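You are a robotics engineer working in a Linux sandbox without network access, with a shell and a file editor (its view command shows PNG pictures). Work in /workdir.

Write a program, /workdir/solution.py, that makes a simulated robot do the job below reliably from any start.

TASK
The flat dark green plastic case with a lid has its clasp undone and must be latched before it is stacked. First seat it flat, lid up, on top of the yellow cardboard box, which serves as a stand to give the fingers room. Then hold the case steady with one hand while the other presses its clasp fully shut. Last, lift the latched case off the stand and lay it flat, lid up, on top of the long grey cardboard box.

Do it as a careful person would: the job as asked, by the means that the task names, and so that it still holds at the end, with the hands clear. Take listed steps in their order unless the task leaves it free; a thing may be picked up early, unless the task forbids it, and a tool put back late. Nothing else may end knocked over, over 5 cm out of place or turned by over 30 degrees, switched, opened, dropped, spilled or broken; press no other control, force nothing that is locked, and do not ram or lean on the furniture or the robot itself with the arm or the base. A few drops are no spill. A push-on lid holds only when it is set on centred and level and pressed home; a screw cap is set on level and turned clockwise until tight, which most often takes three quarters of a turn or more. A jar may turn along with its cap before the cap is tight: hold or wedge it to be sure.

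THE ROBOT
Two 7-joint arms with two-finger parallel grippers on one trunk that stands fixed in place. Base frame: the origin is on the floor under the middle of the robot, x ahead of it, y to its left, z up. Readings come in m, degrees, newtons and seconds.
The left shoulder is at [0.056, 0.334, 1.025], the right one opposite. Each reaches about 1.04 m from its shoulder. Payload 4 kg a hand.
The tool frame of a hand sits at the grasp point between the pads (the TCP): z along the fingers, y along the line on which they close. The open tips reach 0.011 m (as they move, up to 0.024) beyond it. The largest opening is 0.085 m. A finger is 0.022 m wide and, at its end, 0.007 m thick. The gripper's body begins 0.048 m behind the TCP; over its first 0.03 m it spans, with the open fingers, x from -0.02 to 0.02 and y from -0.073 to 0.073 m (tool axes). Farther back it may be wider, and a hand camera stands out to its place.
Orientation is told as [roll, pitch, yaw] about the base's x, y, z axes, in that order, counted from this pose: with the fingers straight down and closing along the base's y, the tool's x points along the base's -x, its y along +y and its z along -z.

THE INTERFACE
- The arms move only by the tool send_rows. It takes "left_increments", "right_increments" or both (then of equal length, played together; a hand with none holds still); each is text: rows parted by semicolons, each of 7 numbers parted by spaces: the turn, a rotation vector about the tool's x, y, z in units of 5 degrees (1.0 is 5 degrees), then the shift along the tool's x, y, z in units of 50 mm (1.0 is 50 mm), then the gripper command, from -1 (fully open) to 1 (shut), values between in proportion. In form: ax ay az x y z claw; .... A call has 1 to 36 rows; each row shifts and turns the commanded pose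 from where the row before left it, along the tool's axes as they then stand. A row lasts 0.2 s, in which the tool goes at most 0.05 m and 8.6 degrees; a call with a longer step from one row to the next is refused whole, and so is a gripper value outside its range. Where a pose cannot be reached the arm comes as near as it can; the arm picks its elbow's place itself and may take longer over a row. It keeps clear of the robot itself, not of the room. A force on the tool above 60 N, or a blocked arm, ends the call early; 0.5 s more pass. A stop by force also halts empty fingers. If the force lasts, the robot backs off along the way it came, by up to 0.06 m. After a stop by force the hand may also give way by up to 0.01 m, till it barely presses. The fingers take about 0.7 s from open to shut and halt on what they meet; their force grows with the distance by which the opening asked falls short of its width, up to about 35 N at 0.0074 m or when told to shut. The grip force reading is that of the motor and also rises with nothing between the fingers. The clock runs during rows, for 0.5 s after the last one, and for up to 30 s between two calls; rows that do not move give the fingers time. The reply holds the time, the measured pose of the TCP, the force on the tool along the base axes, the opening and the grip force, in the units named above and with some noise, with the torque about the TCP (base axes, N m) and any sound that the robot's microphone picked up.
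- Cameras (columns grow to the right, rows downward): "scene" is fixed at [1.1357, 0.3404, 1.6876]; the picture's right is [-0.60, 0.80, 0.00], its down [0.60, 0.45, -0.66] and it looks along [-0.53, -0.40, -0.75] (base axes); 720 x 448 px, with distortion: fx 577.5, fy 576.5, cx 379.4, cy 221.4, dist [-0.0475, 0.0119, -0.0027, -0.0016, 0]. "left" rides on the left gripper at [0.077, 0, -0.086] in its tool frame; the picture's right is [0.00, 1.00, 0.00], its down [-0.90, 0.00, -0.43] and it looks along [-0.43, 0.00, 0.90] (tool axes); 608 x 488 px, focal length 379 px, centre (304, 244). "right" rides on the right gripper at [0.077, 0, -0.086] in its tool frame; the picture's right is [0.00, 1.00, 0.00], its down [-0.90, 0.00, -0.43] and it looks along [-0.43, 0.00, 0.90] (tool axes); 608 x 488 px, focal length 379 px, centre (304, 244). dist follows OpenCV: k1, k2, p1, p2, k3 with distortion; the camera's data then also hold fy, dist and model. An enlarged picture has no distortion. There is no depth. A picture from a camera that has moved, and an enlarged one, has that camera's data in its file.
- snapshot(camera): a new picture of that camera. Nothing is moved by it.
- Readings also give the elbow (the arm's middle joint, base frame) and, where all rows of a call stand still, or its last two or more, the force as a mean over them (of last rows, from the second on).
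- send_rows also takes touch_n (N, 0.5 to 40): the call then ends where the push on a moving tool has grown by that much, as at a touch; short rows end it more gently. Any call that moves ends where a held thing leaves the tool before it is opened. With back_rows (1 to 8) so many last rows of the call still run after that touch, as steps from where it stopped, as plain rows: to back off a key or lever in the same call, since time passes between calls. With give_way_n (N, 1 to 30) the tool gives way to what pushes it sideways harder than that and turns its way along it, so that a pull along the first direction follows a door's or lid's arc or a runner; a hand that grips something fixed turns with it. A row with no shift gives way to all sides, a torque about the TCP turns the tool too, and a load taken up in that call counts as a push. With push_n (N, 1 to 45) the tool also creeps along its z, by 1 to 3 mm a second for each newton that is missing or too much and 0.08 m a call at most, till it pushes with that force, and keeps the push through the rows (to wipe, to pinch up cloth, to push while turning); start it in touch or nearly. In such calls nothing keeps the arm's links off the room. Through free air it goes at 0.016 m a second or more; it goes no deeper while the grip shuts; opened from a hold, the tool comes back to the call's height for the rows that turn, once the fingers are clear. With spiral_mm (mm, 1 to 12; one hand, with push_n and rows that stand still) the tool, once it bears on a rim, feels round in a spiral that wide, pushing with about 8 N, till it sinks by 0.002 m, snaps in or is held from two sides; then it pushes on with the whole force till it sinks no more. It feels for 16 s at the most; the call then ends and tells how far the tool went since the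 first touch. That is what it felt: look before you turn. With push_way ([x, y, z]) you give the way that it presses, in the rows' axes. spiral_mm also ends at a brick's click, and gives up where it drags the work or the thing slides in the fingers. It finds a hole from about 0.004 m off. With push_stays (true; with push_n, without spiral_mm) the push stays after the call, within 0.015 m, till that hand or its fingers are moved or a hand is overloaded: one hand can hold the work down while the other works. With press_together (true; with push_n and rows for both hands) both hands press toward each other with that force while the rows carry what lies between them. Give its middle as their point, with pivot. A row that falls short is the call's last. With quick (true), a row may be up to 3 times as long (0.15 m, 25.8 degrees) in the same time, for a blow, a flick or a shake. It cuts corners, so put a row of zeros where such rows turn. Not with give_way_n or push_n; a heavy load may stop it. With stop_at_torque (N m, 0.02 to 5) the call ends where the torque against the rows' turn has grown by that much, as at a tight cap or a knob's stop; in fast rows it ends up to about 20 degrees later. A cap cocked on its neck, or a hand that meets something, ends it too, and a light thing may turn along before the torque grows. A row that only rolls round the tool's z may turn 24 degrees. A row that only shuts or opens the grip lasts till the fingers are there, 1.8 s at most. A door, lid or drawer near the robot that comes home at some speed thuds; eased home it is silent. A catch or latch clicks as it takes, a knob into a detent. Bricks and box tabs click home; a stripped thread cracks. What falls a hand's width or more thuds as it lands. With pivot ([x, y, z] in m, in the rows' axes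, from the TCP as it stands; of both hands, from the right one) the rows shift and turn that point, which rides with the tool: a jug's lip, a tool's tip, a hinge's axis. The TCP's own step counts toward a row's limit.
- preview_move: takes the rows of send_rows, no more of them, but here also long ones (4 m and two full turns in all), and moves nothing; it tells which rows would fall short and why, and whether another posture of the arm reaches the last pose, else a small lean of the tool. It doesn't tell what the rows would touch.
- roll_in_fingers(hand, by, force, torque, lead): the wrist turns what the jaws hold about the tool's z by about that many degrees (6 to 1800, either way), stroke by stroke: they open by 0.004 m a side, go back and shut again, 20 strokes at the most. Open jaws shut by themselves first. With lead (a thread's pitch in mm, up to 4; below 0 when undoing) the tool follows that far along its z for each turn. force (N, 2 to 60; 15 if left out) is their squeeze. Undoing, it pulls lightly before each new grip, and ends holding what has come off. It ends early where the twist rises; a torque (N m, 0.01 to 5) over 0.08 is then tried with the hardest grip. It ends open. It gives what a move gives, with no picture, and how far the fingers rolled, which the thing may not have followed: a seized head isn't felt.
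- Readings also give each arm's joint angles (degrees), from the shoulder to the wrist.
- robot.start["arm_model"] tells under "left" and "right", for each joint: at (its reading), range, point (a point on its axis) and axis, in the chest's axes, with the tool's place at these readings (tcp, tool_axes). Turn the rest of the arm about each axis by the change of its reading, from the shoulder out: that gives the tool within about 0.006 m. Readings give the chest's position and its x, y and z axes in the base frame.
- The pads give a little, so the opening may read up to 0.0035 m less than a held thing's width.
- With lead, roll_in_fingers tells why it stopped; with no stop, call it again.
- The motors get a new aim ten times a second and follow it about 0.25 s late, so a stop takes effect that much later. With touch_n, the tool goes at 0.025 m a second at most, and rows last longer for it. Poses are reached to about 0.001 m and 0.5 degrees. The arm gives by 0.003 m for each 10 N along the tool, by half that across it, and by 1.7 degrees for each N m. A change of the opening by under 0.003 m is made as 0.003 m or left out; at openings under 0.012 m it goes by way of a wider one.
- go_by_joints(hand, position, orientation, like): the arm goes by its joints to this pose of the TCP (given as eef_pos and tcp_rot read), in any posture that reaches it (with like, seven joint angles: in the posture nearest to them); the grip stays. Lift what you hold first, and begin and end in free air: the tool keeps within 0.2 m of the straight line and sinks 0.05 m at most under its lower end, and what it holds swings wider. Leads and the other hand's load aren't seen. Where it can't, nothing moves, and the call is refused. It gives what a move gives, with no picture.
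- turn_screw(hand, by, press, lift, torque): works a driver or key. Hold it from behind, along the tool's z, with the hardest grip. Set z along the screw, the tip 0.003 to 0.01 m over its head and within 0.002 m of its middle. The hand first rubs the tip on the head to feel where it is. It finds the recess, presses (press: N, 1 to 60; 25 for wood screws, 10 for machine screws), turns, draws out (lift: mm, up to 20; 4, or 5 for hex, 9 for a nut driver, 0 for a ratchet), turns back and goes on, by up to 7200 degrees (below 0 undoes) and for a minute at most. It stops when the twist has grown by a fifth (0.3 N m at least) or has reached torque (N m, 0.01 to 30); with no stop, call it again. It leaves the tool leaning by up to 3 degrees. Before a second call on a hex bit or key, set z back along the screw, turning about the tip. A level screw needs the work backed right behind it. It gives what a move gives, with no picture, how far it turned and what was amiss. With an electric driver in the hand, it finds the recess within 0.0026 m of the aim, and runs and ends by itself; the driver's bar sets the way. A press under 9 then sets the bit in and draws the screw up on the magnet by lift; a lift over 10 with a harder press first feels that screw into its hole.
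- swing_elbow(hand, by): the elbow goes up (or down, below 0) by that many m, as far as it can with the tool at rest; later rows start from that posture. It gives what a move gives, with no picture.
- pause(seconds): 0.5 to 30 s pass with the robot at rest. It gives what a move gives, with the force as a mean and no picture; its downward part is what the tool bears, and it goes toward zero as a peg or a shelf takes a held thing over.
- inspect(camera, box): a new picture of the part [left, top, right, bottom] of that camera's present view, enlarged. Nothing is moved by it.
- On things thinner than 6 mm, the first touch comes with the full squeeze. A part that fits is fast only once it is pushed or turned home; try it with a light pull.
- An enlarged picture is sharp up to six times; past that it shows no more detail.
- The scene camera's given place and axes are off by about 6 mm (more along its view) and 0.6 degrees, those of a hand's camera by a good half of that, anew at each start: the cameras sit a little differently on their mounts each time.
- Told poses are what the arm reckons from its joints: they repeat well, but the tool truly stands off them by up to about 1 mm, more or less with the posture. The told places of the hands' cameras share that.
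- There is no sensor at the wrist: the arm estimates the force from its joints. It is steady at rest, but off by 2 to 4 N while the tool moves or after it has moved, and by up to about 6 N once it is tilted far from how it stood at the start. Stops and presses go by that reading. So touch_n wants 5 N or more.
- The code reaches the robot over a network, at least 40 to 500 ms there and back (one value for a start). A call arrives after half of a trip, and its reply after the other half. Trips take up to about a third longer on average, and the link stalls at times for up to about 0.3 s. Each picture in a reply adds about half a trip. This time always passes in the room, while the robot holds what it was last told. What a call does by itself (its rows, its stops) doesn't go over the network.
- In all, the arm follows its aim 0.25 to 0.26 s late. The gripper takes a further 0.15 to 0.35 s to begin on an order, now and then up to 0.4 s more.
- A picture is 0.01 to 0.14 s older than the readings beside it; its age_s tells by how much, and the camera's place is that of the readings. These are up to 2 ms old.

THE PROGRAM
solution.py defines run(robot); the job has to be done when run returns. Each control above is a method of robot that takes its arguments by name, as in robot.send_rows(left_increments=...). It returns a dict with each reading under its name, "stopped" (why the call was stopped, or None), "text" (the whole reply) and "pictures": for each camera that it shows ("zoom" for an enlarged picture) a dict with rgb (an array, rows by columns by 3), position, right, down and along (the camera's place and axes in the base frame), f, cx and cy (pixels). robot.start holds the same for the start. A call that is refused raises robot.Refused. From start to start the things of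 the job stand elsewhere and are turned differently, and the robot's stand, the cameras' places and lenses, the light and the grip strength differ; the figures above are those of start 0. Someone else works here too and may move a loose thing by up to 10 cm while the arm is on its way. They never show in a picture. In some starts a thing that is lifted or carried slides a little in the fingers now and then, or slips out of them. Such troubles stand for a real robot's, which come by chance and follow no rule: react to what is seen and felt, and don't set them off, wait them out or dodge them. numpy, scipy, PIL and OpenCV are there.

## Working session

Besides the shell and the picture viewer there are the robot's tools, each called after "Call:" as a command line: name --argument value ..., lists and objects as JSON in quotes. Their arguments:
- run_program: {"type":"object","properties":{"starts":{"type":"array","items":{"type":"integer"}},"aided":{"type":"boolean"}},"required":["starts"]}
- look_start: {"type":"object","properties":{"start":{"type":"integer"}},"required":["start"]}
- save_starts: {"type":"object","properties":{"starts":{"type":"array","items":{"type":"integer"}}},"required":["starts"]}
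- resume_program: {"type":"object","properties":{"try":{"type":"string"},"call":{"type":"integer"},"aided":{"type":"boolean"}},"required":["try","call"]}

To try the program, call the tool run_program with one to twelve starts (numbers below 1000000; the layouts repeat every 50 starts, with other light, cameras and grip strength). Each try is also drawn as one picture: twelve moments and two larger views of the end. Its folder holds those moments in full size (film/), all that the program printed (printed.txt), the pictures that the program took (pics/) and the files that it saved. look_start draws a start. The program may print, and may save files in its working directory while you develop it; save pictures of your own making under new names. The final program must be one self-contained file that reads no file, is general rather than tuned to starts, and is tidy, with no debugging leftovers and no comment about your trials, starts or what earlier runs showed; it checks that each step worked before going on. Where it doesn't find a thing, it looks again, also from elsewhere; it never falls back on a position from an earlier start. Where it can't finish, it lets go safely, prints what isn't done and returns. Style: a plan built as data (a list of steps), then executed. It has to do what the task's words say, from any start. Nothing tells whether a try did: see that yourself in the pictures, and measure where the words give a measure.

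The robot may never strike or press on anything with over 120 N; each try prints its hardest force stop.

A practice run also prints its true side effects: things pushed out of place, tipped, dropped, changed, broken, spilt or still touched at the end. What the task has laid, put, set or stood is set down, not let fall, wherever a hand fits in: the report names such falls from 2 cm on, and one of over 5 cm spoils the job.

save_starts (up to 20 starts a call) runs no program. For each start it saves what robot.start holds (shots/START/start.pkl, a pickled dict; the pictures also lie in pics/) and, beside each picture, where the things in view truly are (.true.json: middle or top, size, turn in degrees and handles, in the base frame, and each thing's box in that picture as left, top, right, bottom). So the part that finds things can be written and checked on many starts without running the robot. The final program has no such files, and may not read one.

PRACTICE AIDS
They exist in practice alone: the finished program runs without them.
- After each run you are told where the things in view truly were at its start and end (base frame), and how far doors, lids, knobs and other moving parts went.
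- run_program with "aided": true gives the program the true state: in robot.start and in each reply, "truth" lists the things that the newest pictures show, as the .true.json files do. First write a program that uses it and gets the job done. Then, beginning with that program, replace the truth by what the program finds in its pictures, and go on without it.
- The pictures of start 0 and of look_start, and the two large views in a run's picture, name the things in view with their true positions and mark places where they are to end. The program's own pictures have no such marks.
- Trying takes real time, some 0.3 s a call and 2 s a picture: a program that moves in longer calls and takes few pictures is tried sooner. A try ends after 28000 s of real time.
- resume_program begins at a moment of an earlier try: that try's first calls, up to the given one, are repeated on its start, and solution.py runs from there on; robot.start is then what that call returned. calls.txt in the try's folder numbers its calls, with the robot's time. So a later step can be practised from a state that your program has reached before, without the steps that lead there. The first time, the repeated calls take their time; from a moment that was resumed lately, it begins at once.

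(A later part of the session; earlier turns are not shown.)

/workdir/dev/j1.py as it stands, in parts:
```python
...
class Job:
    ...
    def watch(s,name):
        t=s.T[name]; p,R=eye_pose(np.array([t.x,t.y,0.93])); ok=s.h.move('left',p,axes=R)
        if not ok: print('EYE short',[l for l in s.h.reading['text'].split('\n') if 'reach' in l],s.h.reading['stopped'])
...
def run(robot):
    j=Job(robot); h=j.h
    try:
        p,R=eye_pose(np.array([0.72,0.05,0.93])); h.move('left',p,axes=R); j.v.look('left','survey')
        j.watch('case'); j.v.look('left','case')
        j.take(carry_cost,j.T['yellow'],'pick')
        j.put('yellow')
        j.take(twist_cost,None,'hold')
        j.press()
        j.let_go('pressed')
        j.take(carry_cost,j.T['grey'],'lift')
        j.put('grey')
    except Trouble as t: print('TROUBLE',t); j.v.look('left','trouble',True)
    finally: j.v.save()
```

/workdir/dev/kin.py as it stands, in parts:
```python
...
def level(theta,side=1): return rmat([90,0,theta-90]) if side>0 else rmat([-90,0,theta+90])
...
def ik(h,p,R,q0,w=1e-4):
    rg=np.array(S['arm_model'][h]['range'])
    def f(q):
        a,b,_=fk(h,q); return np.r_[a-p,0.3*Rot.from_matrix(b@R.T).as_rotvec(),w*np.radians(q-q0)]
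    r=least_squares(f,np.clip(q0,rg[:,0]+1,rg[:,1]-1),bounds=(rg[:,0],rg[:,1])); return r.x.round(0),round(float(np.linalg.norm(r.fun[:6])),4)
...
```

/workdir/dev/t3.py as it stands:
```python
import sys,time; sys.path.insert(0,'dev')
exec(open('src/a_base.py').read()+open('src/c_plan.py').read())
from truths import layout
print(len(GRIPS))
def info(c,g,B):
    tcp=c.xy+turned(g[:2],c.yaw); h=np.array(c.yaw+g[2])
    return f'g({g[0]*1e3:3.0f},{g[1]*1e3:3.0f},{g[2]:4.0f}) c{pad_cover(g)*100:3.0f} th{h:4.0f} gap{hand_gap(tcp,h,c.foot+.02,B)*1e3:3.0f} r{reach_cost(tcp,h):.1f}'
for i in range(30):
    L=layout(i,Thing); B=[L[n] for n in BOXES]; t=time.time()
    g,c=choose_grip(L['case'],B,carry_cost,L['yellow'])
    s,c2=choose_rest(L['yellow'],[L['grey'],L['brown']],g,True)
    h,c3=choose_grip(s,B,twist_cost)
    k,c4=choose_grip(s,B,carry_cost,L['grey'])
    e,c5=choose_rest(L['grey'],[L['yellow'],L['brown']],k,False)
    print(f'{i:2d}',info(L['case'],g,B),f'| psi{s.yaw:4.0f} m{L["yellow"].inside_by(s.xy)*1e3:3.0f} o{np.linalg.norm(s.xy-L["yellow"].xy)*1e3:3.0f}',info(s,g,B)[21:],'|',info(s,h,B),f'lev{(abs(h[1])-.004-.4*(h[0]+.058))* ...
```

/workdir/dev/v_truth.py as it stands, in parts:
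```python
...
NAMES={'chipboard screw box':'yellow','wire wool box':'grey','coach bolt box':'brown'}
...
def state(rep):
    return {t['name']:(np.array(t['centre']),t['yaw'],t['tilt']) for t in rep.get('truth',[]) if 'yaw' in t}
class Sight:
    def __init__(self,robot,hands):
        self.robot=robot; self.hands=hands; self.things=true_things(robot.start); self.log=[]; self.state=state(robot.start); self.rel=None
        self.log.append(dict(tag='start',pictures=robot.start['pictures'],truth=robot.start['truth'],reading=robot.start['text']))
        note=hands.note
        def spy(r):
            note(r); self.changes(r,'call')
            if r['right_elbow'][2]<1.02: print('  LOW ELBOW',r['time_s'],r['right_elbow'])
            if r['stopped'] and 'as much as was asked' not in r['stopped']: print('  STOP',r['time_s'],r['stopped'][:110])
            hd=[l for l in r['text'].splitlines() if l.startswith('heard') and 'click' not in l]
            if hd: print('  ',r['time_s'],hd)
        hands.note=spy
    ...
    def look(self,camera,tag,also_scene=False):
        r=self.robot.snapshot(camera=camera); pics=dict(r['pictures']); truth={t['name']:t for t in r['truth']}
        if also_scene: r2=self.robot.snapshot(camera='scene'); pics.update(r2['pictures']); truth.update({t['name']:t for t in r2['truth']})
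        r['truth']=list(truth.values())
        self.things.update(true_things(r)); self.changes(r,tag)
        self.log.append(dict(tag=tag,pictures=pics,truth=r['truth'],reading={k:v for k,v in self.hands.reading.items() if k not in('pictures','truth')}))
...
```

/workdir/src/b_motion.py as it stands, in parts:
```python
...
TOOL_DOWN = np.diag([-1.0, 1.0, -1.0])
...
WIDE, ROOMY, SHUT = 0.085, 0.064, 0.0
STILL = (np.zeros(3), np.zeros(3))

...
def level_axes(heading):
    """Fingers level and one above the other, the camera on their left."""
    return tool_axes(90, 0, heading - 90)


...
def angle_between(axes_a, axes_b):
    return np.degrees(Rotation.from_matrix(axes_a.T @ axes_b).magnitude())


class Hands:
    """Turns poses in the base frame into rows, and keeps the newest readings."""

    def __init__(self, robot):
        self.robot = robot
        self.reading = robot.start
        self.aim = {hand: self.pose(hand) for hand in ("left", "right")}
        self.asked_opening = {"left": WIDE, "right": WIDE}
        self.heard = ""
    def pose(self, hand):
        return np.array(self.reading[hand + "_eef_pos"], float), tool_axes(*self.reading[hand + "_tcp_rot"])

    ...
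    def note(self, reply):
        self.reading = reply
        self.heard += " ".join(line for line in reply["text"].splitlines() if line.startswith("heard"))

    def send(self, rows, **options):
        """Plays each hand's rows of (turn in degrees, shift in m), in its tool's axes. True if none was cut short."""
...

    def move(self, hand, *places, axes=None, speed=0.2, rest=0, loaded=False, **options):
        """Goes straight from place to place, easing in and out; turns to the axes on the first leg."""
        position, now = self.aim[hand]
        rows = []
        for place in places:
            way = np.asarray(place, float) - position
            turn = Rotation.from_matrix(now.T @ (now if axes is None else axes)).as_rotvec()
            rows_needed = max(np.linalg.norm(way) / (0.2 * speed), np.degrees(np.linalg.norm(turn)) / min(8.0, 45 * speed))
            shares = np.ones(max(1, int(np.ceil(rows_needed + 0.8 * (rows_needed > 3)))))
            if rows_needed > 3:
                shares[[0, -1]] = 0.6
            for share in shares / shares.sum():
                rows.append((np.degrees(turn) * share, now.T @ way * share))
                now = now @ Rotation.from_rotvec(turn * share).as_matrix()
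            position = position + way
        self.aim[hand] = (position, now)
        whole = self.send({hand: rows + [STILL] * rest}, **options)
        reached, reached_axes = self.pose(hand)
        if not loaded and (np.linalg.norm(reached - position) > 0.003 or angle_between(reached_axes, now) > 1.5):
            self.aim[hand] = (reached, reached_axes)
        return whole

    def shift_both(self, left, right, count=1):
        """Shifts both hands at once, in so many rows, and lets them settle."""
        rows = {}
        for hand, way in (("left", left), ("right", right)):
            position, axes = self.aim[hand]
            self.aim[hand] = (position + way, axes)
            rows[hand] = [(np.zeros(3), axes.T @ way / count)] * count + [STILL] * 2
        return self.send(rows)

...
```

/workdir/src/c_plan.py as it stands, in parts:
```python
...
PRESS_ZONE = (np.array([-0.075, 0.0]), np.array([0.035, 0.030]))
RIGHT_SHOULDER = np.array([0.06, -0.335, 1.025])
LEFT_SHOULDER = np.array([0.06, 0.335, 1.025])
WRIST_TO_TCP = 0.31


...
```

```bash
cd /workdir; python3 - <<'EOF'
import pickle,numpy as np
S=pickle.load(open('shots/0/start.pkl','rb')); print(S['arm_model']['right']['range'])
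for n in (2,4,5,7,0,6):
    L=pickle.load(open(f'runs/012_start{n}/looks.pkl','rb')); print('start',n, L[0]['reading'].split('right_joint angles:')[1].split('\n')[0])
    last=None
    for l in L[1:]:
        r=l['reading']; q=r['right_joint angles']
        if l['tag'].split('-')[-1] in('above','gripped','down','free','trouble','lifted') and l['tag']!='press-above':
            print('  ',l['tag'].ljust(14),np.round(r['right_eef_pos'],2),round(r['right_tcp_rot'][2]+90),np.round(q).astype(int),np.round(r['right_elbow'],2))
        if l['tag']=='trouble': print([x for x in r['text'].split('\n') if 'reach' in x])
EOF
```

```text
[[-175.0, 175.0], [-126.0, 126.0], [-175.0, 175.0], [2.0, 145.0], [-175.0, 175.0], [-117.0, 117.0], [-175.0, 175.0]]
start 2  [5.4, 18.5, -32.5, 71.7, 9.9, 92.4, 143.8]
   pick-above     [0.61 0.07 1.05] 15 [ 68  43  23 116 -40 -62  93] [ 0.17 -0.06  1.33]
   pick-gripped   [0.69 0.09 0.94] 15 [ 60  62  22 100 -37 -63  86] [ 0.25 -0.01  1.22]
   yellow-lifted  [0.69 0.09 1.  ] 15 [ 61  54  23 102 -36 -58  90] [ 0.23 -0.04  1.27]
   yellow-down    [ 0.6  -0.12  0.94] -35 [ 68  63  23  99 -99 -72 112] [0.21 0.02 1.22]
   yellow-free    [ 0.53 -0.07  1.05] -35 [  76   48   21   99 -105  -82  127] [ 0.14 -0.02  1.3 ]
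   trouble        [ 0.56 -0.15  1.05] 7 [ 24  37 -15 145 -28 -94  97] [ 0.29 -0.23  1.36]
['right hand out of reach, approached as far as the arm can: row 1 (row 1: joint 4 at its end (1 is at the shoulder); short by 0.008 m and 4.0 degrees)']
start 4  [17.6, 21.7, -22.0, 70.3, 7.9, 89.3, 141.8]
   pick-above     [0.6  0.13 1.05] 8 [ 98  67  68 101 -66 -24  87] [0.01 0.06 1.18]
   pick-gripped   [0.69 0.14 0.94] 8 [ 85  81  62  87 -69 -27  82] [0.1  0.09 1.08]
   yellow-lifted  [0.69 0.14 1.  ] 8 [ 86  74  65  88 -65 -23  84] [0.1  0.07 1.13]
   yellow-down    [ 0.56 -0.2   0.94] -25 [ 91  79  62 127 -78 -31  72] [0.06 0.08 1.1 ]
   yellow-free    [ 0.49 -0.17  1.05] -25 [ 94  44  43 131 -92 -61 103] [ 0.05 -0.03  1.32]
   trouble        [ 0.5  -0.19  1.05] -12 [ 65  36  14 145 -66 -83  86] [ 0.17 -0.1   1.36]
['right hand out of reach, approached as far as the arm can: row 1 (row 1: joint 4 at its end (1 is at the shoulder); short by 0.009 m and 4.0 degrees)']
start 5  [10.6, 19.7, -27.3, 74.4, 8.8, 88.0, 143.1]
   pick-above     [0.61 0.17 1.05] 15 [ 98  69  72 100 -44 -22  65] [0.01 0.06 1.17]
   pick-gripped   [0.69 0.19 0.93] 15 [ 86  86  69  84 -55 -22  64] [0.1  0.09 1.05]
   yellow-lifted  [0.69 0.19 1.01] 15 [ 87  78  70  85 -48 -20  64] [0.09 0.08 1.11]
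   yellow-down    [ 0.6  -0.08  0.94] -35 [ 94 114 108  93 -42  47  25] [0.05 0.05 0.85]
   yellow-free    [ 0.53 -0.03  1.05] -35 [ 96  62  56  92  50  62 -35] [0.03 0.04 1.21]
   hold-above     [ 0.54 -0.02  1.05] -37 [ 93  64  55  85  47  66 -31] [0.05 0.05 1.21]
   hold-gripped   [ 0.61 -0.07  0.94] -37 [ 85  76  54  86  47  54 -42] [0.1  0.08 1.12]
   pressed-free   [ 0.54 -0.02  1.05] -37 [ 93  63  54  85  48  66 -32] [0.05 0.05 1.21]
   lift-above     [ 0.52 -0.06  1.05] -7 [ 94  44  42 128 107  58 -85] [ 0.05 -0.03  1.32]
   lift-gripped   [ 0.6  -0.07  0.94] -7 [  79   64   38  120  116   58 -103] [0.14 0.04 1.2 ]
   grey-lifted    [ 0.6  -0.07  1.  ] -7 [ 81  54  42 122 118  55 -96] [0.12 0.01 1.27]
   trouble        [ 0.63 -0.15  1.  ] 16 [  51   55   45  138  176   90 -126] [ 0.28 -0.07  1.26]
['right hand out of reach, approached as far as the arm can: row 1 (row 1: joint 5 at its end (1 is at the shoulder); short by 0.01 m and 3.0 degrees)']
start 7  [-1.2, 16.9, -37.4, 74.6, 10.1, 92.0, 145.3]
   pick-above     [0.65 0.14 1.05] 0 [ 60  53   1  83 113  69 -51] [ 0.23 -0.04  1.28]
   pick-gripped   [0.74 0.14 0.94] 0 [ 54  69   4  70 118  64 -57] [ 0.3  -0.02  1.17]
   yellow-lifted  [0.74 0.14 1.01] 0 [ 54  62   4  72 116  61 -52] [ 0.28 -0.03  1.22]
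   yellow-down    [ 0.64 -0.02  0.94] -35 [ 58  68   3  73  87  90 -51] [ 0.27 -0.    1.18]
   yellow-free    [0.57 0.03 1.05] -35 [ 65  57   0  72  84  97 -40] [ 0.22 -0.01  1.25]
   trouble        [ 0.62 -0.07  1.05] 22 [ 24  37  -4 134 175  80 -87] [ 0.29 -0.23  1.36]
['right hand out of reach, approached as far as the arm can: row 1 (row 1: joint 5 at its end (1 is at the shoulder); short by 0.011 m and 6.0 degrees)']
start 0  [39.2, 12.9, -1.4, 74.7, 0.3, 92.3, 139.4]
   pick-above     [0.66 0.12 1.05] 15 [ 78  54  44 102 -41 -44  83] [0.14 0.   1.27]
   pick-gripped   [0.74 0.14 0.94] 15 [ 68  71  40  85 -43 -44  80] [0.22 0.04 1.16]
   yellow-lifted  [0.74 0.14 1.01] 15 [ 69  64  43  86 -41 -39  82] [0.2  0.02 1.21]
   yellow-down    [ 0.7  -0.08  0.94] -25 [ 72  71  44  90 -99 -48 114] [0.19 0.05 1.16]
   yellow-free    [ 0.62 -0.05  1.05] -25 [  82   56   44   96 -103  -55  128] [0.12 0.02 1.26]
   hold-above     [ 0.7  -0.18  1.05] 50 [ 12  50  37 106  54 -97  50] [ 0.38 -0.27  1.29]
   hold-gripped   [ 0.76 -0.12  0.94] 50 [ 15  65  30  95  42 -92  55] [ 0.43 -0.23  1.2 ]
   pressed-free   [ 0.7  -0.18  1.05] 50 [ 13  49  38 106  54 -97  50] [ 0.38 -0.26  1.3 ]
   lift-above     [ 0.71 -0.19  1.05] 57 [   8   53   38   97   59 -101   46] [ 0.39 -0.29  1.28]
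   lift-gripped   [ 0.76 -0.12  0.94] 57 [ 10  66  28  88  51 -93  53] [ 0.44 -0.27  1.2 ]
   grey-lifted    [ 0.76 -0.12  1.  ] 57 [ 11  58  28  90  54 -91  48] [ 0.41 -0.27  1.24]
   grey-down      [ 0.74 -0.38  0.94] -36 [ 37  63  30 105 -62 -60  91] [ 0.36 -0.11  1.21]
   grey-free      [ 0.68 -0.33  1.05] -35 [ 48  45  31 116 -68 -60 103] [ 0.26 -0.11  1.32]
start 6  [31.0, 25.9, -9.1, 54.4, 4.0, 99.9, 141.5]
   pick-above     [0.61 0.17 1.05] 15 [ 98  72  74 100 -41 -21  59] [0.01 0.07 1.15]
   pick-gripped   [0.69 0.19 0.94] 15 [ 88  89  74  84 -52 -19  56] [0.09 0.09 1.02]
   yellow-lifted  [0.69 0.19 1.  ] 15 [ 88  80  74  85 -44 -18  57] [0.09 0.09 1.09]
   yellow-down    [ 0.59 -0.09  0.94] -30 [ 97 114 104 101 -46  36  30] [0.02 0.05 0.85]
   yellow-free    [ 0.52 -0.05  1.05] -30 [ 94  54  46 102  65  63 -49] [0.04 0.02 1.27]
   hold-above     [ 0.59 -0.19  1.05] 45 [ -59   99 -102  130  150   29   33] [ 0.26 -0.69  0.96]
   hold-gripped   [ 0.65 -0.13  0.94] 45 [-48 117 -96 118 163  26  42] [ 0.3  -0.62  0.84]
   pressed-free   [ 0.59 -0.19  1.05] 45 [ -59  100 -102  129  150   29   34] [ 0.27 -0.69  0.96]
   lift-above     [ 0.58 -0.19  1.05] 53 [-62  94 -97 125 139  13  41] [ 0.24 -0.71  1.  ]
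   lift-gripped   [ 0.63 -0.12  0.94] 52 [-50 113 -93 116 150  16  51] [ 0.3  -0.64  0.87]
   grey-lifted    [ 0.63 -0.12  1.  ] 52 [-49 104 -98 118 147  20  45] [ 0.32 -0.65  0.93]
   grey-down      [ 0.61 -0.4   0.94] 35 [-85 101 -81 116 140  -4  54] [ 0.09 -0.74  0.95]
   grey-free      [ 0.54 -0.45  1.05] 35 [-97  80 -82 120 134 -18  43] [-0.   -0.74  1.11]
```

```bash
cd /workdir; python3 - <<'EOF'
s=open('src/b_motion.py').read()
old=s[s.index("    def move(self"):s.index("    def shift_both")]
new='''    def move(self, hand, *places, axes=None, speed=0.2, rest=0, loaded=False, **options):
        """Goes from place to place, turning to the axes on the first leg. True if it was not cut short."""
        rows = []
        for place in places:
            position, now = self.aim[hand]
            self.aim[hand] = (np.asarray(place, float), now if axes is None else axes)
            rows += leg_rows(hand, position, now, *self.aim[hand], speed)
        position, now = self.aim[hand]
        whole = self.send({hand: rows + [STILL] * rest}, **options)
        reached, reached_axes = self.pose(hand)
        if not loaded and (np.linalg.norm(reached - position) > 0.003 or angle_between(reached_axes, now) > 1.5):
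            self.aim[hand] = (reached, reached_axes)
        return whole

    def go_by_joints(self, hand, position, axes, like):
        """Takes a posture in free air. True if the arm found a way."""
        turn = Rotation.from_matrix(axes @ TOOL_DOWN.T).as_euler("xyz", degrees=True)
        try:
            self.note(self.robot.go_by_joints(hand=hand, position=list(position), orientation=turn.tolist(), like=like))
        except self.robot.Refused as e:
            print('REFUSED',e)
            return False
        self.aim[hand] = self.pose(hand)
        return True

'''
s=s.replace(old,new)
s=s.replace('''class Hands:''','''def leg_rows(hand, position, axes, end, end_axes, speed):
    """Rows for one leg: straight, eased in and out, but bent so that the wrist stays clear of the shoulder."""
    turn = Rotation.from_matrix(axes.T @ end_axes).as_rotvec()

    def poses(shares):
        all_axes = axes @ Rotation.from_rotvec(shares[:, None] * turn).as_matrix()
        places = position + shares[:, None] * (end - position)
        arm = places - WRIST_TO_TCP * all_axes[:, :, 2] - SHOULDERS[hand]
        span = np.linalg.norm(arm, axis=1)
        lack = np.maximum(0.0, min(LEAST_SPAN, span[0], span[-1]) - span)
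        return places + lack[:, None] * arm * [1, 1, 0] / np.linalg.norm(arm[:, :2], axis=1, keepdims=True), all_axes

    fine = np.linspace(0, 1, 61)
    effort = np.maximum(np.linalg.norm(np.diff(poses(fine)[0], axis=0), axis=1) / (0.2 * speed),
                        np.degrees(np.linalg.norm(turn)) / 60 / min(7.5, 45 * speed)) + 1e-9
    lengths = np.ones(int(np.ceil(effort.sum() + 0.8 * (effort.sum() > 3))))
    if effort.sum() > 3:
        lengths[[0, -1]] = 0.6
    done = np.append(0, np.cumsum(lengths)) / lengths.sum()
    places, all_axes = poses(np.interp(done, np.append(0, np.cumsum(effort)) / effort.sum(), fine))
    return [(Rotation.from_matrix(a.T @ b).as_rotvec(degrees=True), a.T @ step)
            for a, b, step in zip(all_axes, all_axes[1:], np.diff(places, axis=0))]


class Hands:''')
s=s.replace("STILL = (np","""SHOULDERS = {"left": np.array([0.056, 0.334, 1.025]), "right": np.array([0.056, -0.334, 1.025])}
WRIST_TO_TCP = 0.31
LEAST_SPAN = 0.31  # from shoulder to wrist
STILL = (np""")
open('src/b_motion.py','w').write(s)
s=open('src/c_plan.py').read()
s=s.replace("""RIGHT_SHOULDER = np.array([0.06, -0.335, 1.025])
LEFT_SHOULDER = np.array([0.06, 0.335, 1.025])
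WRIST_TO_TCP = 0.31
""","").replace("RIGHT_SHOULDER",'SHOULDERS["right"]')
open('src/c_plan.py','w').write(s)
s=open('dev/j1.py').read()
s=s.replace("LEFT_SHOULDER","SHOULDERS['left']")
s=s.replace("        j.watch('case'); j.v.look('left','case')\n","""        h.go_by_joints('right',[0.66,-0.10,1.12],level_axes(5),[40,35,5,115,-35,-70,90]); print('ready',h.reading['time_s'],h.reading['right_joint angles'])
        j.watch('case'); j.v.look('left','case')
""")
s=s.replace("print('TROUBLE',t)","print('TROUBLE',t,[x for x in h.reading['text'].split('\\n') if 'reach' in x],h.reading['right_joint angles'],h.reading['left_joint angles'])")
open('dev/j1.py','w').write(s)
s=open('dev/v_truth.py').read()
s=s.replace("if 'yaw' in t}","if t['name'] in NAMES or t['name']=='green parts case'}")
s=s.replace("if r['right_elbow'][2]<1.02: print('  LOW ELBOW',r['time_s'],r['right_elbow'])","if r['right_elbow'][2]<self.low-0.03: self.low=r['right_elbow'][2]; print('  LOW ELBOW',r['time_s'],r['right_elbow'])").replace("self.rel=None\n        self.log","self.rel=None; self.low=1.1\n        self.log")
open('dev/v_truth.py','w').write(s)
s=open('dev/t3.py').read()
s=s.replace("open('src/c_plan.py')","open('src/b_motion.py').read()+open('src/c_plan.py')")
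open('dev/t3.py','w').write(s)
EOF
cat src/a_base.py src/b_motion.py src/c_plan.py dev/v_truth.py dev/j1.py > solution.py; python3 -c "
from solution import *
r=leg_rows('right',np.array([.53,-.07,1.05]),level_axes(-35),np.array([.6,-.19,1.05]),level_axes(55),0.2); print(len(r),max(np.linalg.norm(s) for t,s in r),max(np.linalg.norm(t) for t,s in r))
r=leg_rows('right',np.array([.53,-.07,1.05]),level_axes(-35),np.array([.53,-.07,1.05]),level_axes(-35),0.2); print(r)
"; sed -n 1,200p dev/kin.py >/dev/null; python3 - <<'EOF'
import sys; sys.path.insert(0,'/workdir/dev')
from kin import *
print(ik('right',np.array([0.66,-0.10,1.12]),level(5),np.array([40,35,5,115,-35,-70,90.])))
EOF
```

```text
13 0.03105186924212095 7.377049180327916
[(array([0., 0., 0.]), array([0., 0., 0.]))]
(array([ 41.,  29.,   8., 122., -32., -63., 102.]), 0.0)
```

Call:
run_program --starts '[52,54,55,57,8,9,10,11]' --aided true

```text
start 52: the program ran to its end; ended at 126 s after 95 calls; force stops 0; side effects: none; picture: runs/013_start52/film.png
truly, at the start (base frame, m): green parts case middle [0.719, 0.165, 0.93], turned -90.0 degrees; chipboard screw box middle [0.696, -0.075, 0.89], turned -129.0 degrees; green case clasp middle [0.655, 0.165, 0.949], turned to 70.0 degrees (shut 0.0, open 80.0); wire wool box middle [0.709, -0.409, 0.891], turned -115.0 degrees; green case lid middle [0.72, 0.165, 0.95], turned to -0.0 degrees (shut 0.0, open 170.0); coach bolt box middle [0.68, 0.185, 0.887], turned -90.0 degrees; big nut middle [0.65, 0.48, 0.864], turned -50.0 degrees
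truly, at the end (base frame, m): green parts case middle [0.707, -0.403, 0.937], turned 130.0 degrees; chipboard screw box middle [0.696, -0.075, 0.89], turned -129.0 degrees; green case clasp middle [0.749, -0.367, 0.947], turned to 0.0 degrees (shut 0.0, open 80.0); wire wool box middle [0.709, -0.409, 0.891], turned -115.0 degrees; green case lid middle [0.706, -0.403, 0.957], turned to -0.0 degrees (shut 0.0, open 170.0); cross screwdriver middle [0.875, -0.38, 0.875], turned 98.0 degrees; hammer middle [0.898, -0.09, 0.876], turned -93.0 degrees
truly, parts that move: green case clasp turns from 0 (shut) to 80 (open) degrees: 70 at the start, 0 to 70 on the way, 0 at the end; green case lid turns from 0 (shut) to 170 (open) degrees: -0 at the start, -0 to -0 on the way, -0 at the end; started screw turns from 0 (shut) to 1656 (open) degrees: 0 at the start, 0 to 0 on the way, 0 at the end; started nail slides from 0 (shut) to 24 (open) mm: 0 at the start, 0 to 0 on the way, 0 at the end; bracket bolt turns from 0 (shut) to 200 (open) degrees: 0 at the start, 0 to 0 on the way, 0 at the end; right workbench drawer slides from 0 (shut) to 544 (open) mm: 0 at the start, 0 to 0 on the way, 0 at the end
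ready 13.2 [40.8, 28.5, 8.3, 122.3, -32.5, -62.4, 101.7]
pick 33.6 [-0.032 -0.072 15.   ] 0.9 w 0.04 21.0
yellow 48.2 0.5 touch -0.0005 True
hold 67.4 [ 3.60e-02 -6.60e-02  9.75e+01] 0.1 w 0.04 20.7
press 4 heard: click [array([ 8., -4.,  0.]), array([ 8., -5.,  0.])] yaw -50 32 [(None, -141.0, [0.675, -0.096, 0.935])] [ 0.676 -0.1  ] [0.4]
lift 105.4 [ 3.20e-02 -6.60e-02  1.05e+02] 0.1 w 0.04 20.9
grey 120.2 0.0 touch -0.0001 True

start 54: the program ran to its end; ended at 135 s after 95 calls; force stops 0; side effects: none; picture: runs/013_start54/film.png
truly, at the start (base frame, m): green parts case middle [0.719, 0.215, 0.93], turned -90.0 degrees; chipboard screw box middle [0.648, -0.138, 0.89], turned -155.0 degrees; green case clasp middle [0.655, 0.215, 0.949], turned to 70.0 degrees (shut 0.0, open 80.0); wire wool box middle [0.712, -0.373, 0.891], turned -132.0 degrees; green case lid middle [0.72, 0.215, 0.95], turned to -0.0 degrees (shut 0.0, open 170.0); coach bolt box middle [0.68, 0.235, 0.887], turned -90.0 degrees
truly, at the end (base frame, m): green parts case middle [0.709, -0.369, 0.937], turned 155.0 degrees; chipboard screw box middle [0.648, -0.138, 0.89], turned -155.0 degrees; green case clasp middle [0.733, -0.32, 0.947], turned to -0.0 degrees (shut 0.0, open 80.0); wire wool box middle [0.712, -0.373, 0.891], turned -132.0 degrees; green case lid middle [0.709, -0.371, 0.957], turned to -0.0 degrees (shut 0.0, open 170.0); cross screwdriver middle [0.875, -0.33, 0.875], turned 98.0 degrees; hammer middle [0.898, -0.04, 0.876], turned -93.0 degrees
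truly, parts that move: green case clasp turns from 0 (shut) to 80 (open) degrees: 70 at the start, -0 to 70 on the way, -0 at the end; green case lid turns from 0 (shut) to 170 (open) degrees: -0 at the start, -0 to -0 on the way, -0 at the end; started screw turns from 0 (shut) to 1656 (open) degrees: 0 at the start, 0 to 0 on the way, 0 at the end; started nail slides from 0 (shut) to 24 (open) mm: 0 at the start, 0 to 0 on the way, 0 at the end; bracket bolt turns from 0 (shut) to 200 (open) degrees: 0 at the start, 0 to 0 on the way, 0 at the end; left workbench drawer slides from 0 (shut) to 544 (open) mm: 0 at the start, 0 to 0 on the way, 0 at the end; ultrasonic bath power button slides from 0 (shut) to 2 (open) mm: -0 at the start, -0 to -0 on the way, -0 at the end; ultrasonic bath timer knob turns from 0 (shut) to 270 (open) degrees: 0 at the start, 0 to 0 on the way, 0 at the end
ready 12.9 [40.3, 28.2, 7.9, 122.3, -32.0, -62.1, 101.9]
pick 33.6 [-0.032 -0.072  7.5  ] 1.1 w 0.04 20.2
yellow 50.2 0.5 touch 0.0001 True
hold 73.0 [ 3.60e-02 -6.30e-02  8.25e+01] 0.0 w 0.04 20.0
press 4 heard: click [array([ 6., -2., -1.]), array([ 9., -3., -0.])] yaw -33 32 [(None, -124.0, [0.626, -0.156, 0.935])] [ 0.628 -0.16 ] [-0.0]
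lift 113.9 [-3.6e-02 -6.9e-02  9.0e+01] 0.5 w 0.04 19.9
grey 128.2 0.1 touch 0.0006 True

start 55: the program ran to its end; ended at 157 s after 97 calls; force stops 0; side effects: none; picture: runs/013_start55/film.png
truly, at the start (base frame, m): green parts case middle [0.719, 0.265, 0.93], turned -90.0 degrees; chipboard screw box middle [0.709, -0.058, 0.89], turned 4.0 degrees; green case clasp middle [0.655, 0.265, 0.949], turned to 70.0 degrees (shut 0.0, open 80.0); wire wool box middle [0.7, -0.212, 0.891], turned 0.0 degrees; coach bolt box middle [0.68, 0.285, 0.887], turned -90.0 degrees; green case lid middle [0.72, 0.265, 0.95], turned to -0.0 degrees (shut 0.0, open 170.0); big nut middle [0.65, 0.58, 0.864], turned -50.0 degrees
truly, at the end (base frame, m): green parts case middle [0.699, -0.22, 0.937], turned -85.0 degrees; chipboard screw box middle [0.709, -0.058, 0.89], turned 4.0 degrees; green case clasp middle [0.644, -0.225, 0.947], turned to -0.0 degrees (shut 0.0, open 80.0); wire wool box middle [0.7, -0.212, 0.891], turned 0.0 degrees; green case lid middle [0.7, -0.22, 0.957], turned to -0.0 degrees (shut 0.0, open 170.0); cross screwdriver middle [0.875, -0.28, 0.875], turned 98.0 degrees; spent battery tub middle [0.76, -0.64, 0.895], turned -90.0 degrees; sanding block middle [0.915, -0.475, 0.875], turned -114.0 degrees; hammer middle [0.898, 0.01, 0.876], turned -93.0 degrees; steel parts dish middle [1.0, -0.25, 0.881], turned -90.0 degrees
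truly, parts that move: green case clasp turns from 0 (shut) to 80 (open) degrees: 70 at the start, -0 to 70 on the way, -0 at the end; green case lid turns from 0 (shut) to 170 (open) degrees: -0 at the start, -0 to -0 on the way, -0 at the end; started screw turns from 0 (shut) to 1656 (open) degrees: 0 at the start, 0 to 0 on the way, 0 at the end; started nail slides from 0 (shut) to 24 (open) mm: 0 at the start, 0 to 0 on the way, 0 at the end; bracket bolt turns from 0 (shut) to 200 (open) degrees: 0 at the start, 0 to 0 on the way, 0 at the end; right workbench drawer slides from 0 (shut) to 544 (open) mm: 0 at the start, 0 to 0 on the way, 0 at the end
ready 13.6 [41.3, 28.4, 9.1, 122.3, -32.2, -62.0, 101.5]
pick 39.1 [-0.032 -0.072 15.   ] 0.9 w 0.04 36.3
yellow 58.5 1.5 touch -0.0006 True
hold 80.4 [-0.036 -0.057 15.   ] 0.9 w 0.04 35.5
press 6 heard: click [array([10., -3.,  1.]), array([14., -6., -0.])] yaw -50 32 [(None, -142.0, [0.674, -0.054, 0.935])] [ 0.673 -0.057] [-0.0]
lift 132.1 [-3.6e-02 -6.6e-02  4.5e+01] 0.2 w 0.04 35.2
grey 148.7 0.0 touch 0.0005 True

start 57: the program ran to its end; ended at 149 s after 96 calls; force stops 0; side effects: none; picture: runs/013_start57/film.png
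truly, at the start (base frame, m): green parts case middle [0.769, 0.215, 0.93], turned -90.0 degrees; chipboard screw box middle [0.719, 0.029, 0.89], turned 151.0 degrees; green case clasp middle [0.705, 0.215, 0.949], turned to 70.0 degrees (shut 0.0, open 80.0); wire wool box middle [0.704, -0.254, 0.891], turned 136.0 degrees; coach bolt box middle [0.73, 0.235, 0.887], turned -90.0 degrees; green case lid middle [0.77, 0.215, 0.95], turned to -0.0 degrees (shut 0.0, open 170.0)
truly, at the end (base frame, m): green parts case middle [0.698, -0.26, 0.937], turned -135.0 degrees; chipboard screw box middle [0.719, 0.029, 0.89], turned 151.0 degrees; green case clasp middle [0.659, -0.221, 0.947], turned to -0.0 degrees (shut 0.0, open 80.0); wire wool box middle [0.704, -0.254, 0.891], turned 136.0 degrees; green case lid middle [0.699, -0.261, 0.957], turned to -0.0 degrees (shut 0.0, open 170.0); cross screwdriver middle [0.925, -0.33, 0.875], turned 98.0 degrees; spent battery tub middle [0.81, -0.69, 0.895], turned -90.0 degrees
truly, parts that move: green case clasp turns from 0 (shut) to 80 (open) degrees: 70 at the start, -0 to 70 on the way, -0 at the end; green case lid turns from 0 (shut) to 170 (open) degrees: -0 at the start, -0 to -0 on the way, -0 at the end; started screw turns from 0 (shut) to 1656 (open) degrees: 0 at the start, 0 to 0 on the way, 0 at the end; bracket bolt turns from 0 (shut) to 200 (open) degrees: 0 at the start, 0 to 0 on the way, 0 at the end; started nail slides from 0 (shut) to 24 (open) mm: 0 at the start, 0 to 0 on the way, 0 at the end; left workbench drawer slides from 0 (shut) to 544 (open) mm: 0 at the start, 0 to 0 on the way, 0 at the end; ultrasonic bath power button slides from 0 (shut) to 2 (open) mm: -0 at the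 start, -0 to -0 on the way, -0 at the end; ultrasonic bath timer knob turns from 0 (shut) to 270 (open) degrees: 0 at the start, 0 to 0 on the way, 0 at the end
ready 13.8 [41.6, 28.7, 9.2, 122.4, -32.3, -62.6, 101.2]
pick 33.2 [-0.032 -0.072  0.   ] 2.1 w 0.0399 28.6
yellow 50.4 0.2 touch -0.0003 True
hold 74.9 [ 2.8e-02 -6.6e-02  7.5e+01] 0.1 w 0.0399 29.0
press 5 heard: click [array([ 8., -5., -0.]), array([ 8., -4., -1.])] yaw -35 32 [(None, -126.0, [0.706, 0.024, 0.935])] [0.707 0.021] [-0.0]
lift 124.2 [-1.2e-02 -6.9e-02  9.0e+01] 0.2 w 0.0399 28.9
grey 141.0 0.0 touch -0.0004 True

start 8: the program ran to its end; ended at 121 s after 95 calls; force stops 0; side effects: none; picture: runs/013_start8/film.png
truly, at the start (base frame, m): green parts case middle [0.669, 0.215, 0.93], turned -90.0 degrees; chipboard screw box middle [0.665, -0.077, 0.89], turned 149.0 degrees; green case clasp middle [0.605, 0.215, 0.949], turned to 70.0 degrees (shut 0.0, open 80.0); wire wool box middle [0.664, -0.271, 0.891], turned -96.0 degrees; green case lid middle [0.67, 0.215, 0.95], turned to -0.0 degrees (shut 0.0, open 170.0); coach bolt box middle [0.63, 0.235, 0.887], turned -90.0 degrees; big nut middle [0.6, 0.53, 0.864], turned -50.0 degrees; long bolt middle [0.642, 0.581, 0.865], turned 20.0 degrees; wire brush middle [0.806, 0.32, 0.88], turned -88.0 degrees; hammer middle [0.848, -0.04, 0.876], turned -93.0 degrees
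truly, at the end (base frame, m): green parts case middle [0.657, -0.269, 0.937], turned 138.0 degrees; chipboard screw box middle [0.665, -0.077, 0.89], turned 149.0 degrees; green case clasp middle [0.694, -0.229, 0.947], turned to -0.0 degrees (shut 0.0, open 80.0); wire wool box middle [0.664, -0.271, 0.891], turned -96.0 degrees; green case lid middle [0.656, -0.27, 0.957], turned to -0.0 degrees (shut 0.0, open 170.0); hammer middle [0.848, -0.04, 0.876], turned -93.0 degrees; cross screwdriver middle [0.825, -0.33, 0.875], turned 98.0 degrees
truly, parts that move: green case clasp turns from 0 (shut) to 80 (open) degrees: 70 at the start, -0 to 70 on the way, -0 at the end; green case lid turns from 0 (shut) to 170 (open) degrees: -0 at the start, -0 to -0 on the way, -0 at the end; bracket bolt turns from 0 (shut) to 200 (open) degrees: 0 at the start, 0 to 0 on the way, 0 at the end; started nail slides from 0 (shut) to 24 (open) mm: 0 at the start, 0 to 0 on the way, 0 at the end; started screw turns from 0 (shut) to 1656 (open) degrees: 0 at the start, 0 to 0 on the way, 0 at the end; ultrasonic bath power button slides from 0 (shut) to 2 (open) mm: -0 at the start, -0 to -0 on the way, -0 at the end; right workbench drawer slides from 0 (shut) to 544 (open) mm: 0 at the start, 0 to 0 on the way, 0 at the end; parts scale tare button slides from 0 (shut) to 2 (open) mm: -0 at the start, -0 to -0 on the way, -0 at the end
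REFUSED it found no way there; nothing moved
ready 4.4 [21.7, 22.5, -17.2, 72.2, 6.6, 86.1, 141.8]
pick 28.0 [-0.032 -0.072 15.   ] 0.9 w 0.04 22.8
yellow 43.0 0.4 touch -0.0002 True
hold 63.1 [ 3.20e-02 -6.60e-02  1.05e+02] 0.1 w 0.04 23.2
press 4 heard: click [array([ 6., -4.,  1.]), array([ 8., -5., -0.])] yaw -50 32 [(None, -141.0, [0.638, -0.069, 0.935])] [ 0.638 -0.074] [-0.0]
lift 101.5 [ 3.60e-02 -6.30e-02  9.75e+01] 0.5 w 0.04 22.4
grey 115.1 0.0 touch -0.0003 True

start 9: the program ran to its end; ended at 115 s after 95 calls; force stops 0; side effects: none; picture: runs/013_start9/film.png
truly, at the start (base frame, m): green parts case middle [0.719, 0.215, 0.93], turned -90.0 degrees; chipboard screw box middle [0.693, -0.059, 0.89], turned 101.0 degrees; green case clasp middle [0.655, 0.215, 0.949], turned to 70.0 degrees (shut 0.0, open 80.0); wire wool box middle [0.71, -0.322, 0.891], turned -100.0 degrees; coach bolt box middle [0.68, 0.235, 0.887], turned -90.0 degrees; green case lid middle [0.72, 0.215, 0.95], turned to -0.0 degrees (shut 0.0, open 170.0)
truly, at the end (base frame, m): green parts case middle [0.702, -0.321, 0.937], turned -145.0 degrees; chipboard screw box middle [0.693, -0.059, 0.89], turned 101.0 degrees; green case clasp middle [0.67, -0.276, 0.947], turned to -0.0 degrees (shut 0.0, open 80.0); wire wool box middle [0.71, -0.322, 0.891], turned -100.0 degrees; green case lid middle [0.703, -0.322, 0.957], turned to -0.0 degrees (shut 0.0, open 170.0); cross screwdriver middle [0.875, -0.33, 0.875], turned 98.0 degrees; spent battery tub middle [0.76, -0.69, 0.895], turned -90.0 degrees; hammer middle [0.898, -0.04, 0.876], turned -93.0 degrees; sanding block middle [0.915, -0.525, 0.875], turned -114.0 degrees
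truly, parts that move: green case clasp turns from 0 (shut) to 80 (open) degrees: 70 at the start, -0 to 70 on the way, -0 at the end; green case lid turns from 0 (shut) to 170 (open) degrees: -0 at the start, -0 to -0 on the way, -0 at the end; bracket bolt turns from 0 (shut) to 200 (open) degrees: 0 at the start, 0 to 0 on the way, 0 at the end; started nail slides from 0 (shut) to 24 (open) mm: 0 at the start, 0 to 0 on the way, 0 at the end; left workbench drawer slides from 0 (shut) to 544 (open) mm: 0 at the start, 0 to 0 on the way, 0 at the end; started screw turns from 0 (shut) to 1656 (open) degrees: 0 at the start, 0 to 0 on the way, 0 at the end; ultrasonic bath power button slides from 0 (shut) to 2 (open) mm: -0 at the start, -0 to -0 on the way, -0 at the end; ultrasonic bath timer knob turns from 0 (shut) to 270 (open) degrees: 0 at the start, 0 to 0 on the way, 0 at the end
REFUSED it found no way there; nothing moved
ready 4.4 [8.1, 19.8, -29.9, 77.9, 9.6, 84.9, 142.5]
pick 25.3 [-0.032 -0.072 15.   ] 0.9 w 0.04 40.6
yellow 40.2 0.5 touch -0.0008 True
hold 58.9 [ 3.2e-02 -6.6e-02  7.5e+01] 0.1 w 0.04 41.1
press 4 heard: click [array([ 7., -2.,  1.]), array([ 9., -3.,  0.])] yaw -35 32 [(None, -126.0, [0.69, -0.091, 0.935])] [ 0.691 -0.093] [-0.0]
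lift 97.2 [-3.2e-02 -6.6e-02  9.0e+01] 0.2 w 0.04 40.5
grey 109.3 0.0 touch 0.0001 True

start 10: the program ran to its end; ended at 126 s after 93 calls; force stops 0; side effects: none; picture: runs/013_start10/film.png
truly, at the start (base frame, m): green parts case middle [0.769, 0.215, 0.93], turned -90.0 degrees; chipboard screw box middle [0.695, -0.082, 0.89], turned 40.0 degrees; green case clasp middle [0.705, 0.215, 0.949], turned to 70.0 degrees (shut 0.0, open 80.0); wire wool box middle [0.73, -0.413, 0.891], turned 32.0 degrees; coach bolt box middle [0.73, 0.235, 0.887], turned -90.0 degrees; green case lid middle [0.77, 0.215, 0.95], turned to -0.0 degrees (shut 0.0, open 170.0)
truly, at the end (base frame, m): green parts case middle [0.731, -0.417, 0.937], turned -116.0 degrees; chipboard screw box middle [0.695, -0.082, 0.89], turned 40.0 degrees; green case clasp middle [0.681, -0.393, 0.947], turned to -0.0 degrees (shut 0.0, open 80.0); wire wool box middle [0.73, -0.413, 0.891], turned 32.0 degrees; green case lid middle [0.732, -0.417, 0.957], turned to -0.0 degrees (shut 0.0, open 170.0); spent battery tub middle [0.81, -0.69, 0.895], turned -90.0 degrees; sanding block middle [0.965, -0.525, 0.875], turned -114.0 degrees; cross screwdriver middle [0.925, -0.33, 0.875], turned 98.0 degrees; paint brush middle [0.99, -0.7, 0.868], turned 13.0 degrees
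truly, parts that move: green case clasp turns from 0 (shut) to 80 (open) degrees: 70 at the start, -0 to 70 on the way, -0 at the end; green case lid turns from 0 (shut) to 170 (open) degrees: -0 at the start, -0 to -0 on the way, -0 at the end; started screw turns from 0 (shut) to 1656 (open) degrees: 0 at the start, 0 to 0 on the way, 0 at the end; bracket bolt turns from 0 (shut) to 200 (open) degrees: 0 at the start, 0 to 0 on the way, 0 at the end; started nail slides from 0 (shut) to 24 (open) mm: 0 at the start, 0 to 0 on the way, 0 at the end; left workbench drawer slides from 0 (shut) to 544 (open) mm: 0 at the start, 0 to 0 on the way, 0 at the end; ultrasonic bath power button slides from 0 (shut) to 2 (open) mm: -0 at the start, -0 to -0 on the way, -0 at the end; ultrasonic bath timer knob turns from 0 (shut) to 270 (open) degrees: 0 at the start, 0 to 0 on the way, 0 at the end
ready 12.6 [41.4, 28.4, 9.1, 122.2, -32.6, -61.9, 101.6]
pick 33.1 [-0.032 -0.072 15.   ] 0.9 w 0.04 34.9
yellow 48.9 0.6 touch -0.0006 True
hold 67.9 [ 3.6e-02 -6.6e-02  7.5e+01] 0.3 w 0.04 34.3
press 2 heard: click [array([ 5., -1., -0.]), array([ 5., -2., -0.])] yaw -30 32 [(None, -120.0, [0.683, -0.106, 0.935])] [ 0.685 -0.108] [-0.0]
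lift 105.7 [ 3.6e-02 -6.6e-02  7.5e+01] 0.7 w 0.04 34.5
  SLID 108.0 [ 54.  53.  -5. -75.   0.] -> [ 52.  56. -11. -71.   6.] 0.042
  SLID 119.8 [ 52.  56. -11. -71.   6.] -> [ 52.  55.  -4. -71.   0.] 0.04
grey 119.8 0.0 touch -0.0005 True

start 11: the program ran to its end; ended at 147 s after 95 calls; force stops 0; side effects: none; picture: runs/013_start11/film.png
truly, at the start (base frame, m): green parts case middle [0.719, 0.215, 0.93], turned -90.0 degrees; chipboard screw box middle [0.708, -0.083, 0.89], turned -88.0 degrees; green case clasp middle [0.655, 0.215, 0.949], turned to 70.0 degrees (shut 0.0, open 80.0); wire wool box middle [0.673, -0.347, 0.891], turned 118.0 degrees; green case lid middle [0.72, 0.215, 0.95], turned to -0.0 degrees (shut 0.0, open 170.0); coach bolt box middle [0.68, 0.235, 0.887], turned -90.0 degrees
truly, at the end (base frame, m): green parts case middle [0.669, -0.35, 0.937], turned -133.0 degrees; chipboard screw box middle [0.708, -0.083, 0.89], turned -88.0 degrees; green case clasp middle [0.629, -0.313, 0.947], turned to -0.0 degrees (shut 0.0, open 80.0); wire wool box middle [0.673, -0.347, 0.891], turned 118.0 degrees; green case lid middle [0.67, -0.351, 0.957], turned to -0.0 degrees (shut 0.0, open 170.0); spent battery tub middle [0.76, -0.69, 0.895], turned -90.0 degrees; cross screwdriver middle [0.875, -0.33, 0.875], turned 98.0 degrees; sanding block middle [0.915, -0.525, 0.875], turned -114.0 degrees; hammer middle [0.898, -0.04, 0.876], turned -93.0 degrees
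truly, parts that move: green case clasp turns from 0 (shut) to 80 (open) degrees: 70 at the start, -0 to 70 on the way, -0 at the end; green case lid turns from 0 (shut) to 170 (open) degrees: -0 at the start, -0 to -0 on the way, -0 at the end; started screw turns from 0 (shut) to 1656 (open) degrees: 0 at the start, 0 to 0 on the way, 0 at the end; started nail slides from 0 (shut) to 24 (open) mm: 0 at the start, 0 to 0 on the way, 0 at the end; bracket bolt turns from 0 (shut) to 200 (open) degrees: 0 at the start, 0 to 0 on the way, 0 at the end; left workbench drawer slides from 0 (shut) to 544 (open) mm: 0 at the start, 0 to 0 on the way, 0 at the end; ultrasonic bath power button slides from 0 (shut) to 2 (open) mm: -0 at the start, -0 to -0 on the way, -0 at the end; ultrasonic bath timer knob turns from 0 (shut) to 270 (open) degrees: 0 at the start, 0 to 0 on the way, 0 at the end
ready 13.1 [41.0, 28.3, 8.7, 122.3, -32.2, -62.0, 101.8]
pick 36.5 [-0.032 -0.072 15.   ] 0.9 w 0.04 39.5
yellow 54.2 1.0 touch -0.0001 True
hold 74.8 [-0.036 -0.057 15.   ] 0.9 w 0.04 39.2
press 4 heard: click [array([ 4., -1.,  2.]), array([ 7., -1.,  2.])] yaw -50 32 [(None, -141.0, [0.697, -0.08, 0.935])] [ 0.698 -0.083] [-0.0]
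lift 122.9 [-2.80e-02 -6.60e-02  9.75e+01] 0.3 w 0.04 39.3
grey 139.4 0.0 touch 0.0003 True
```

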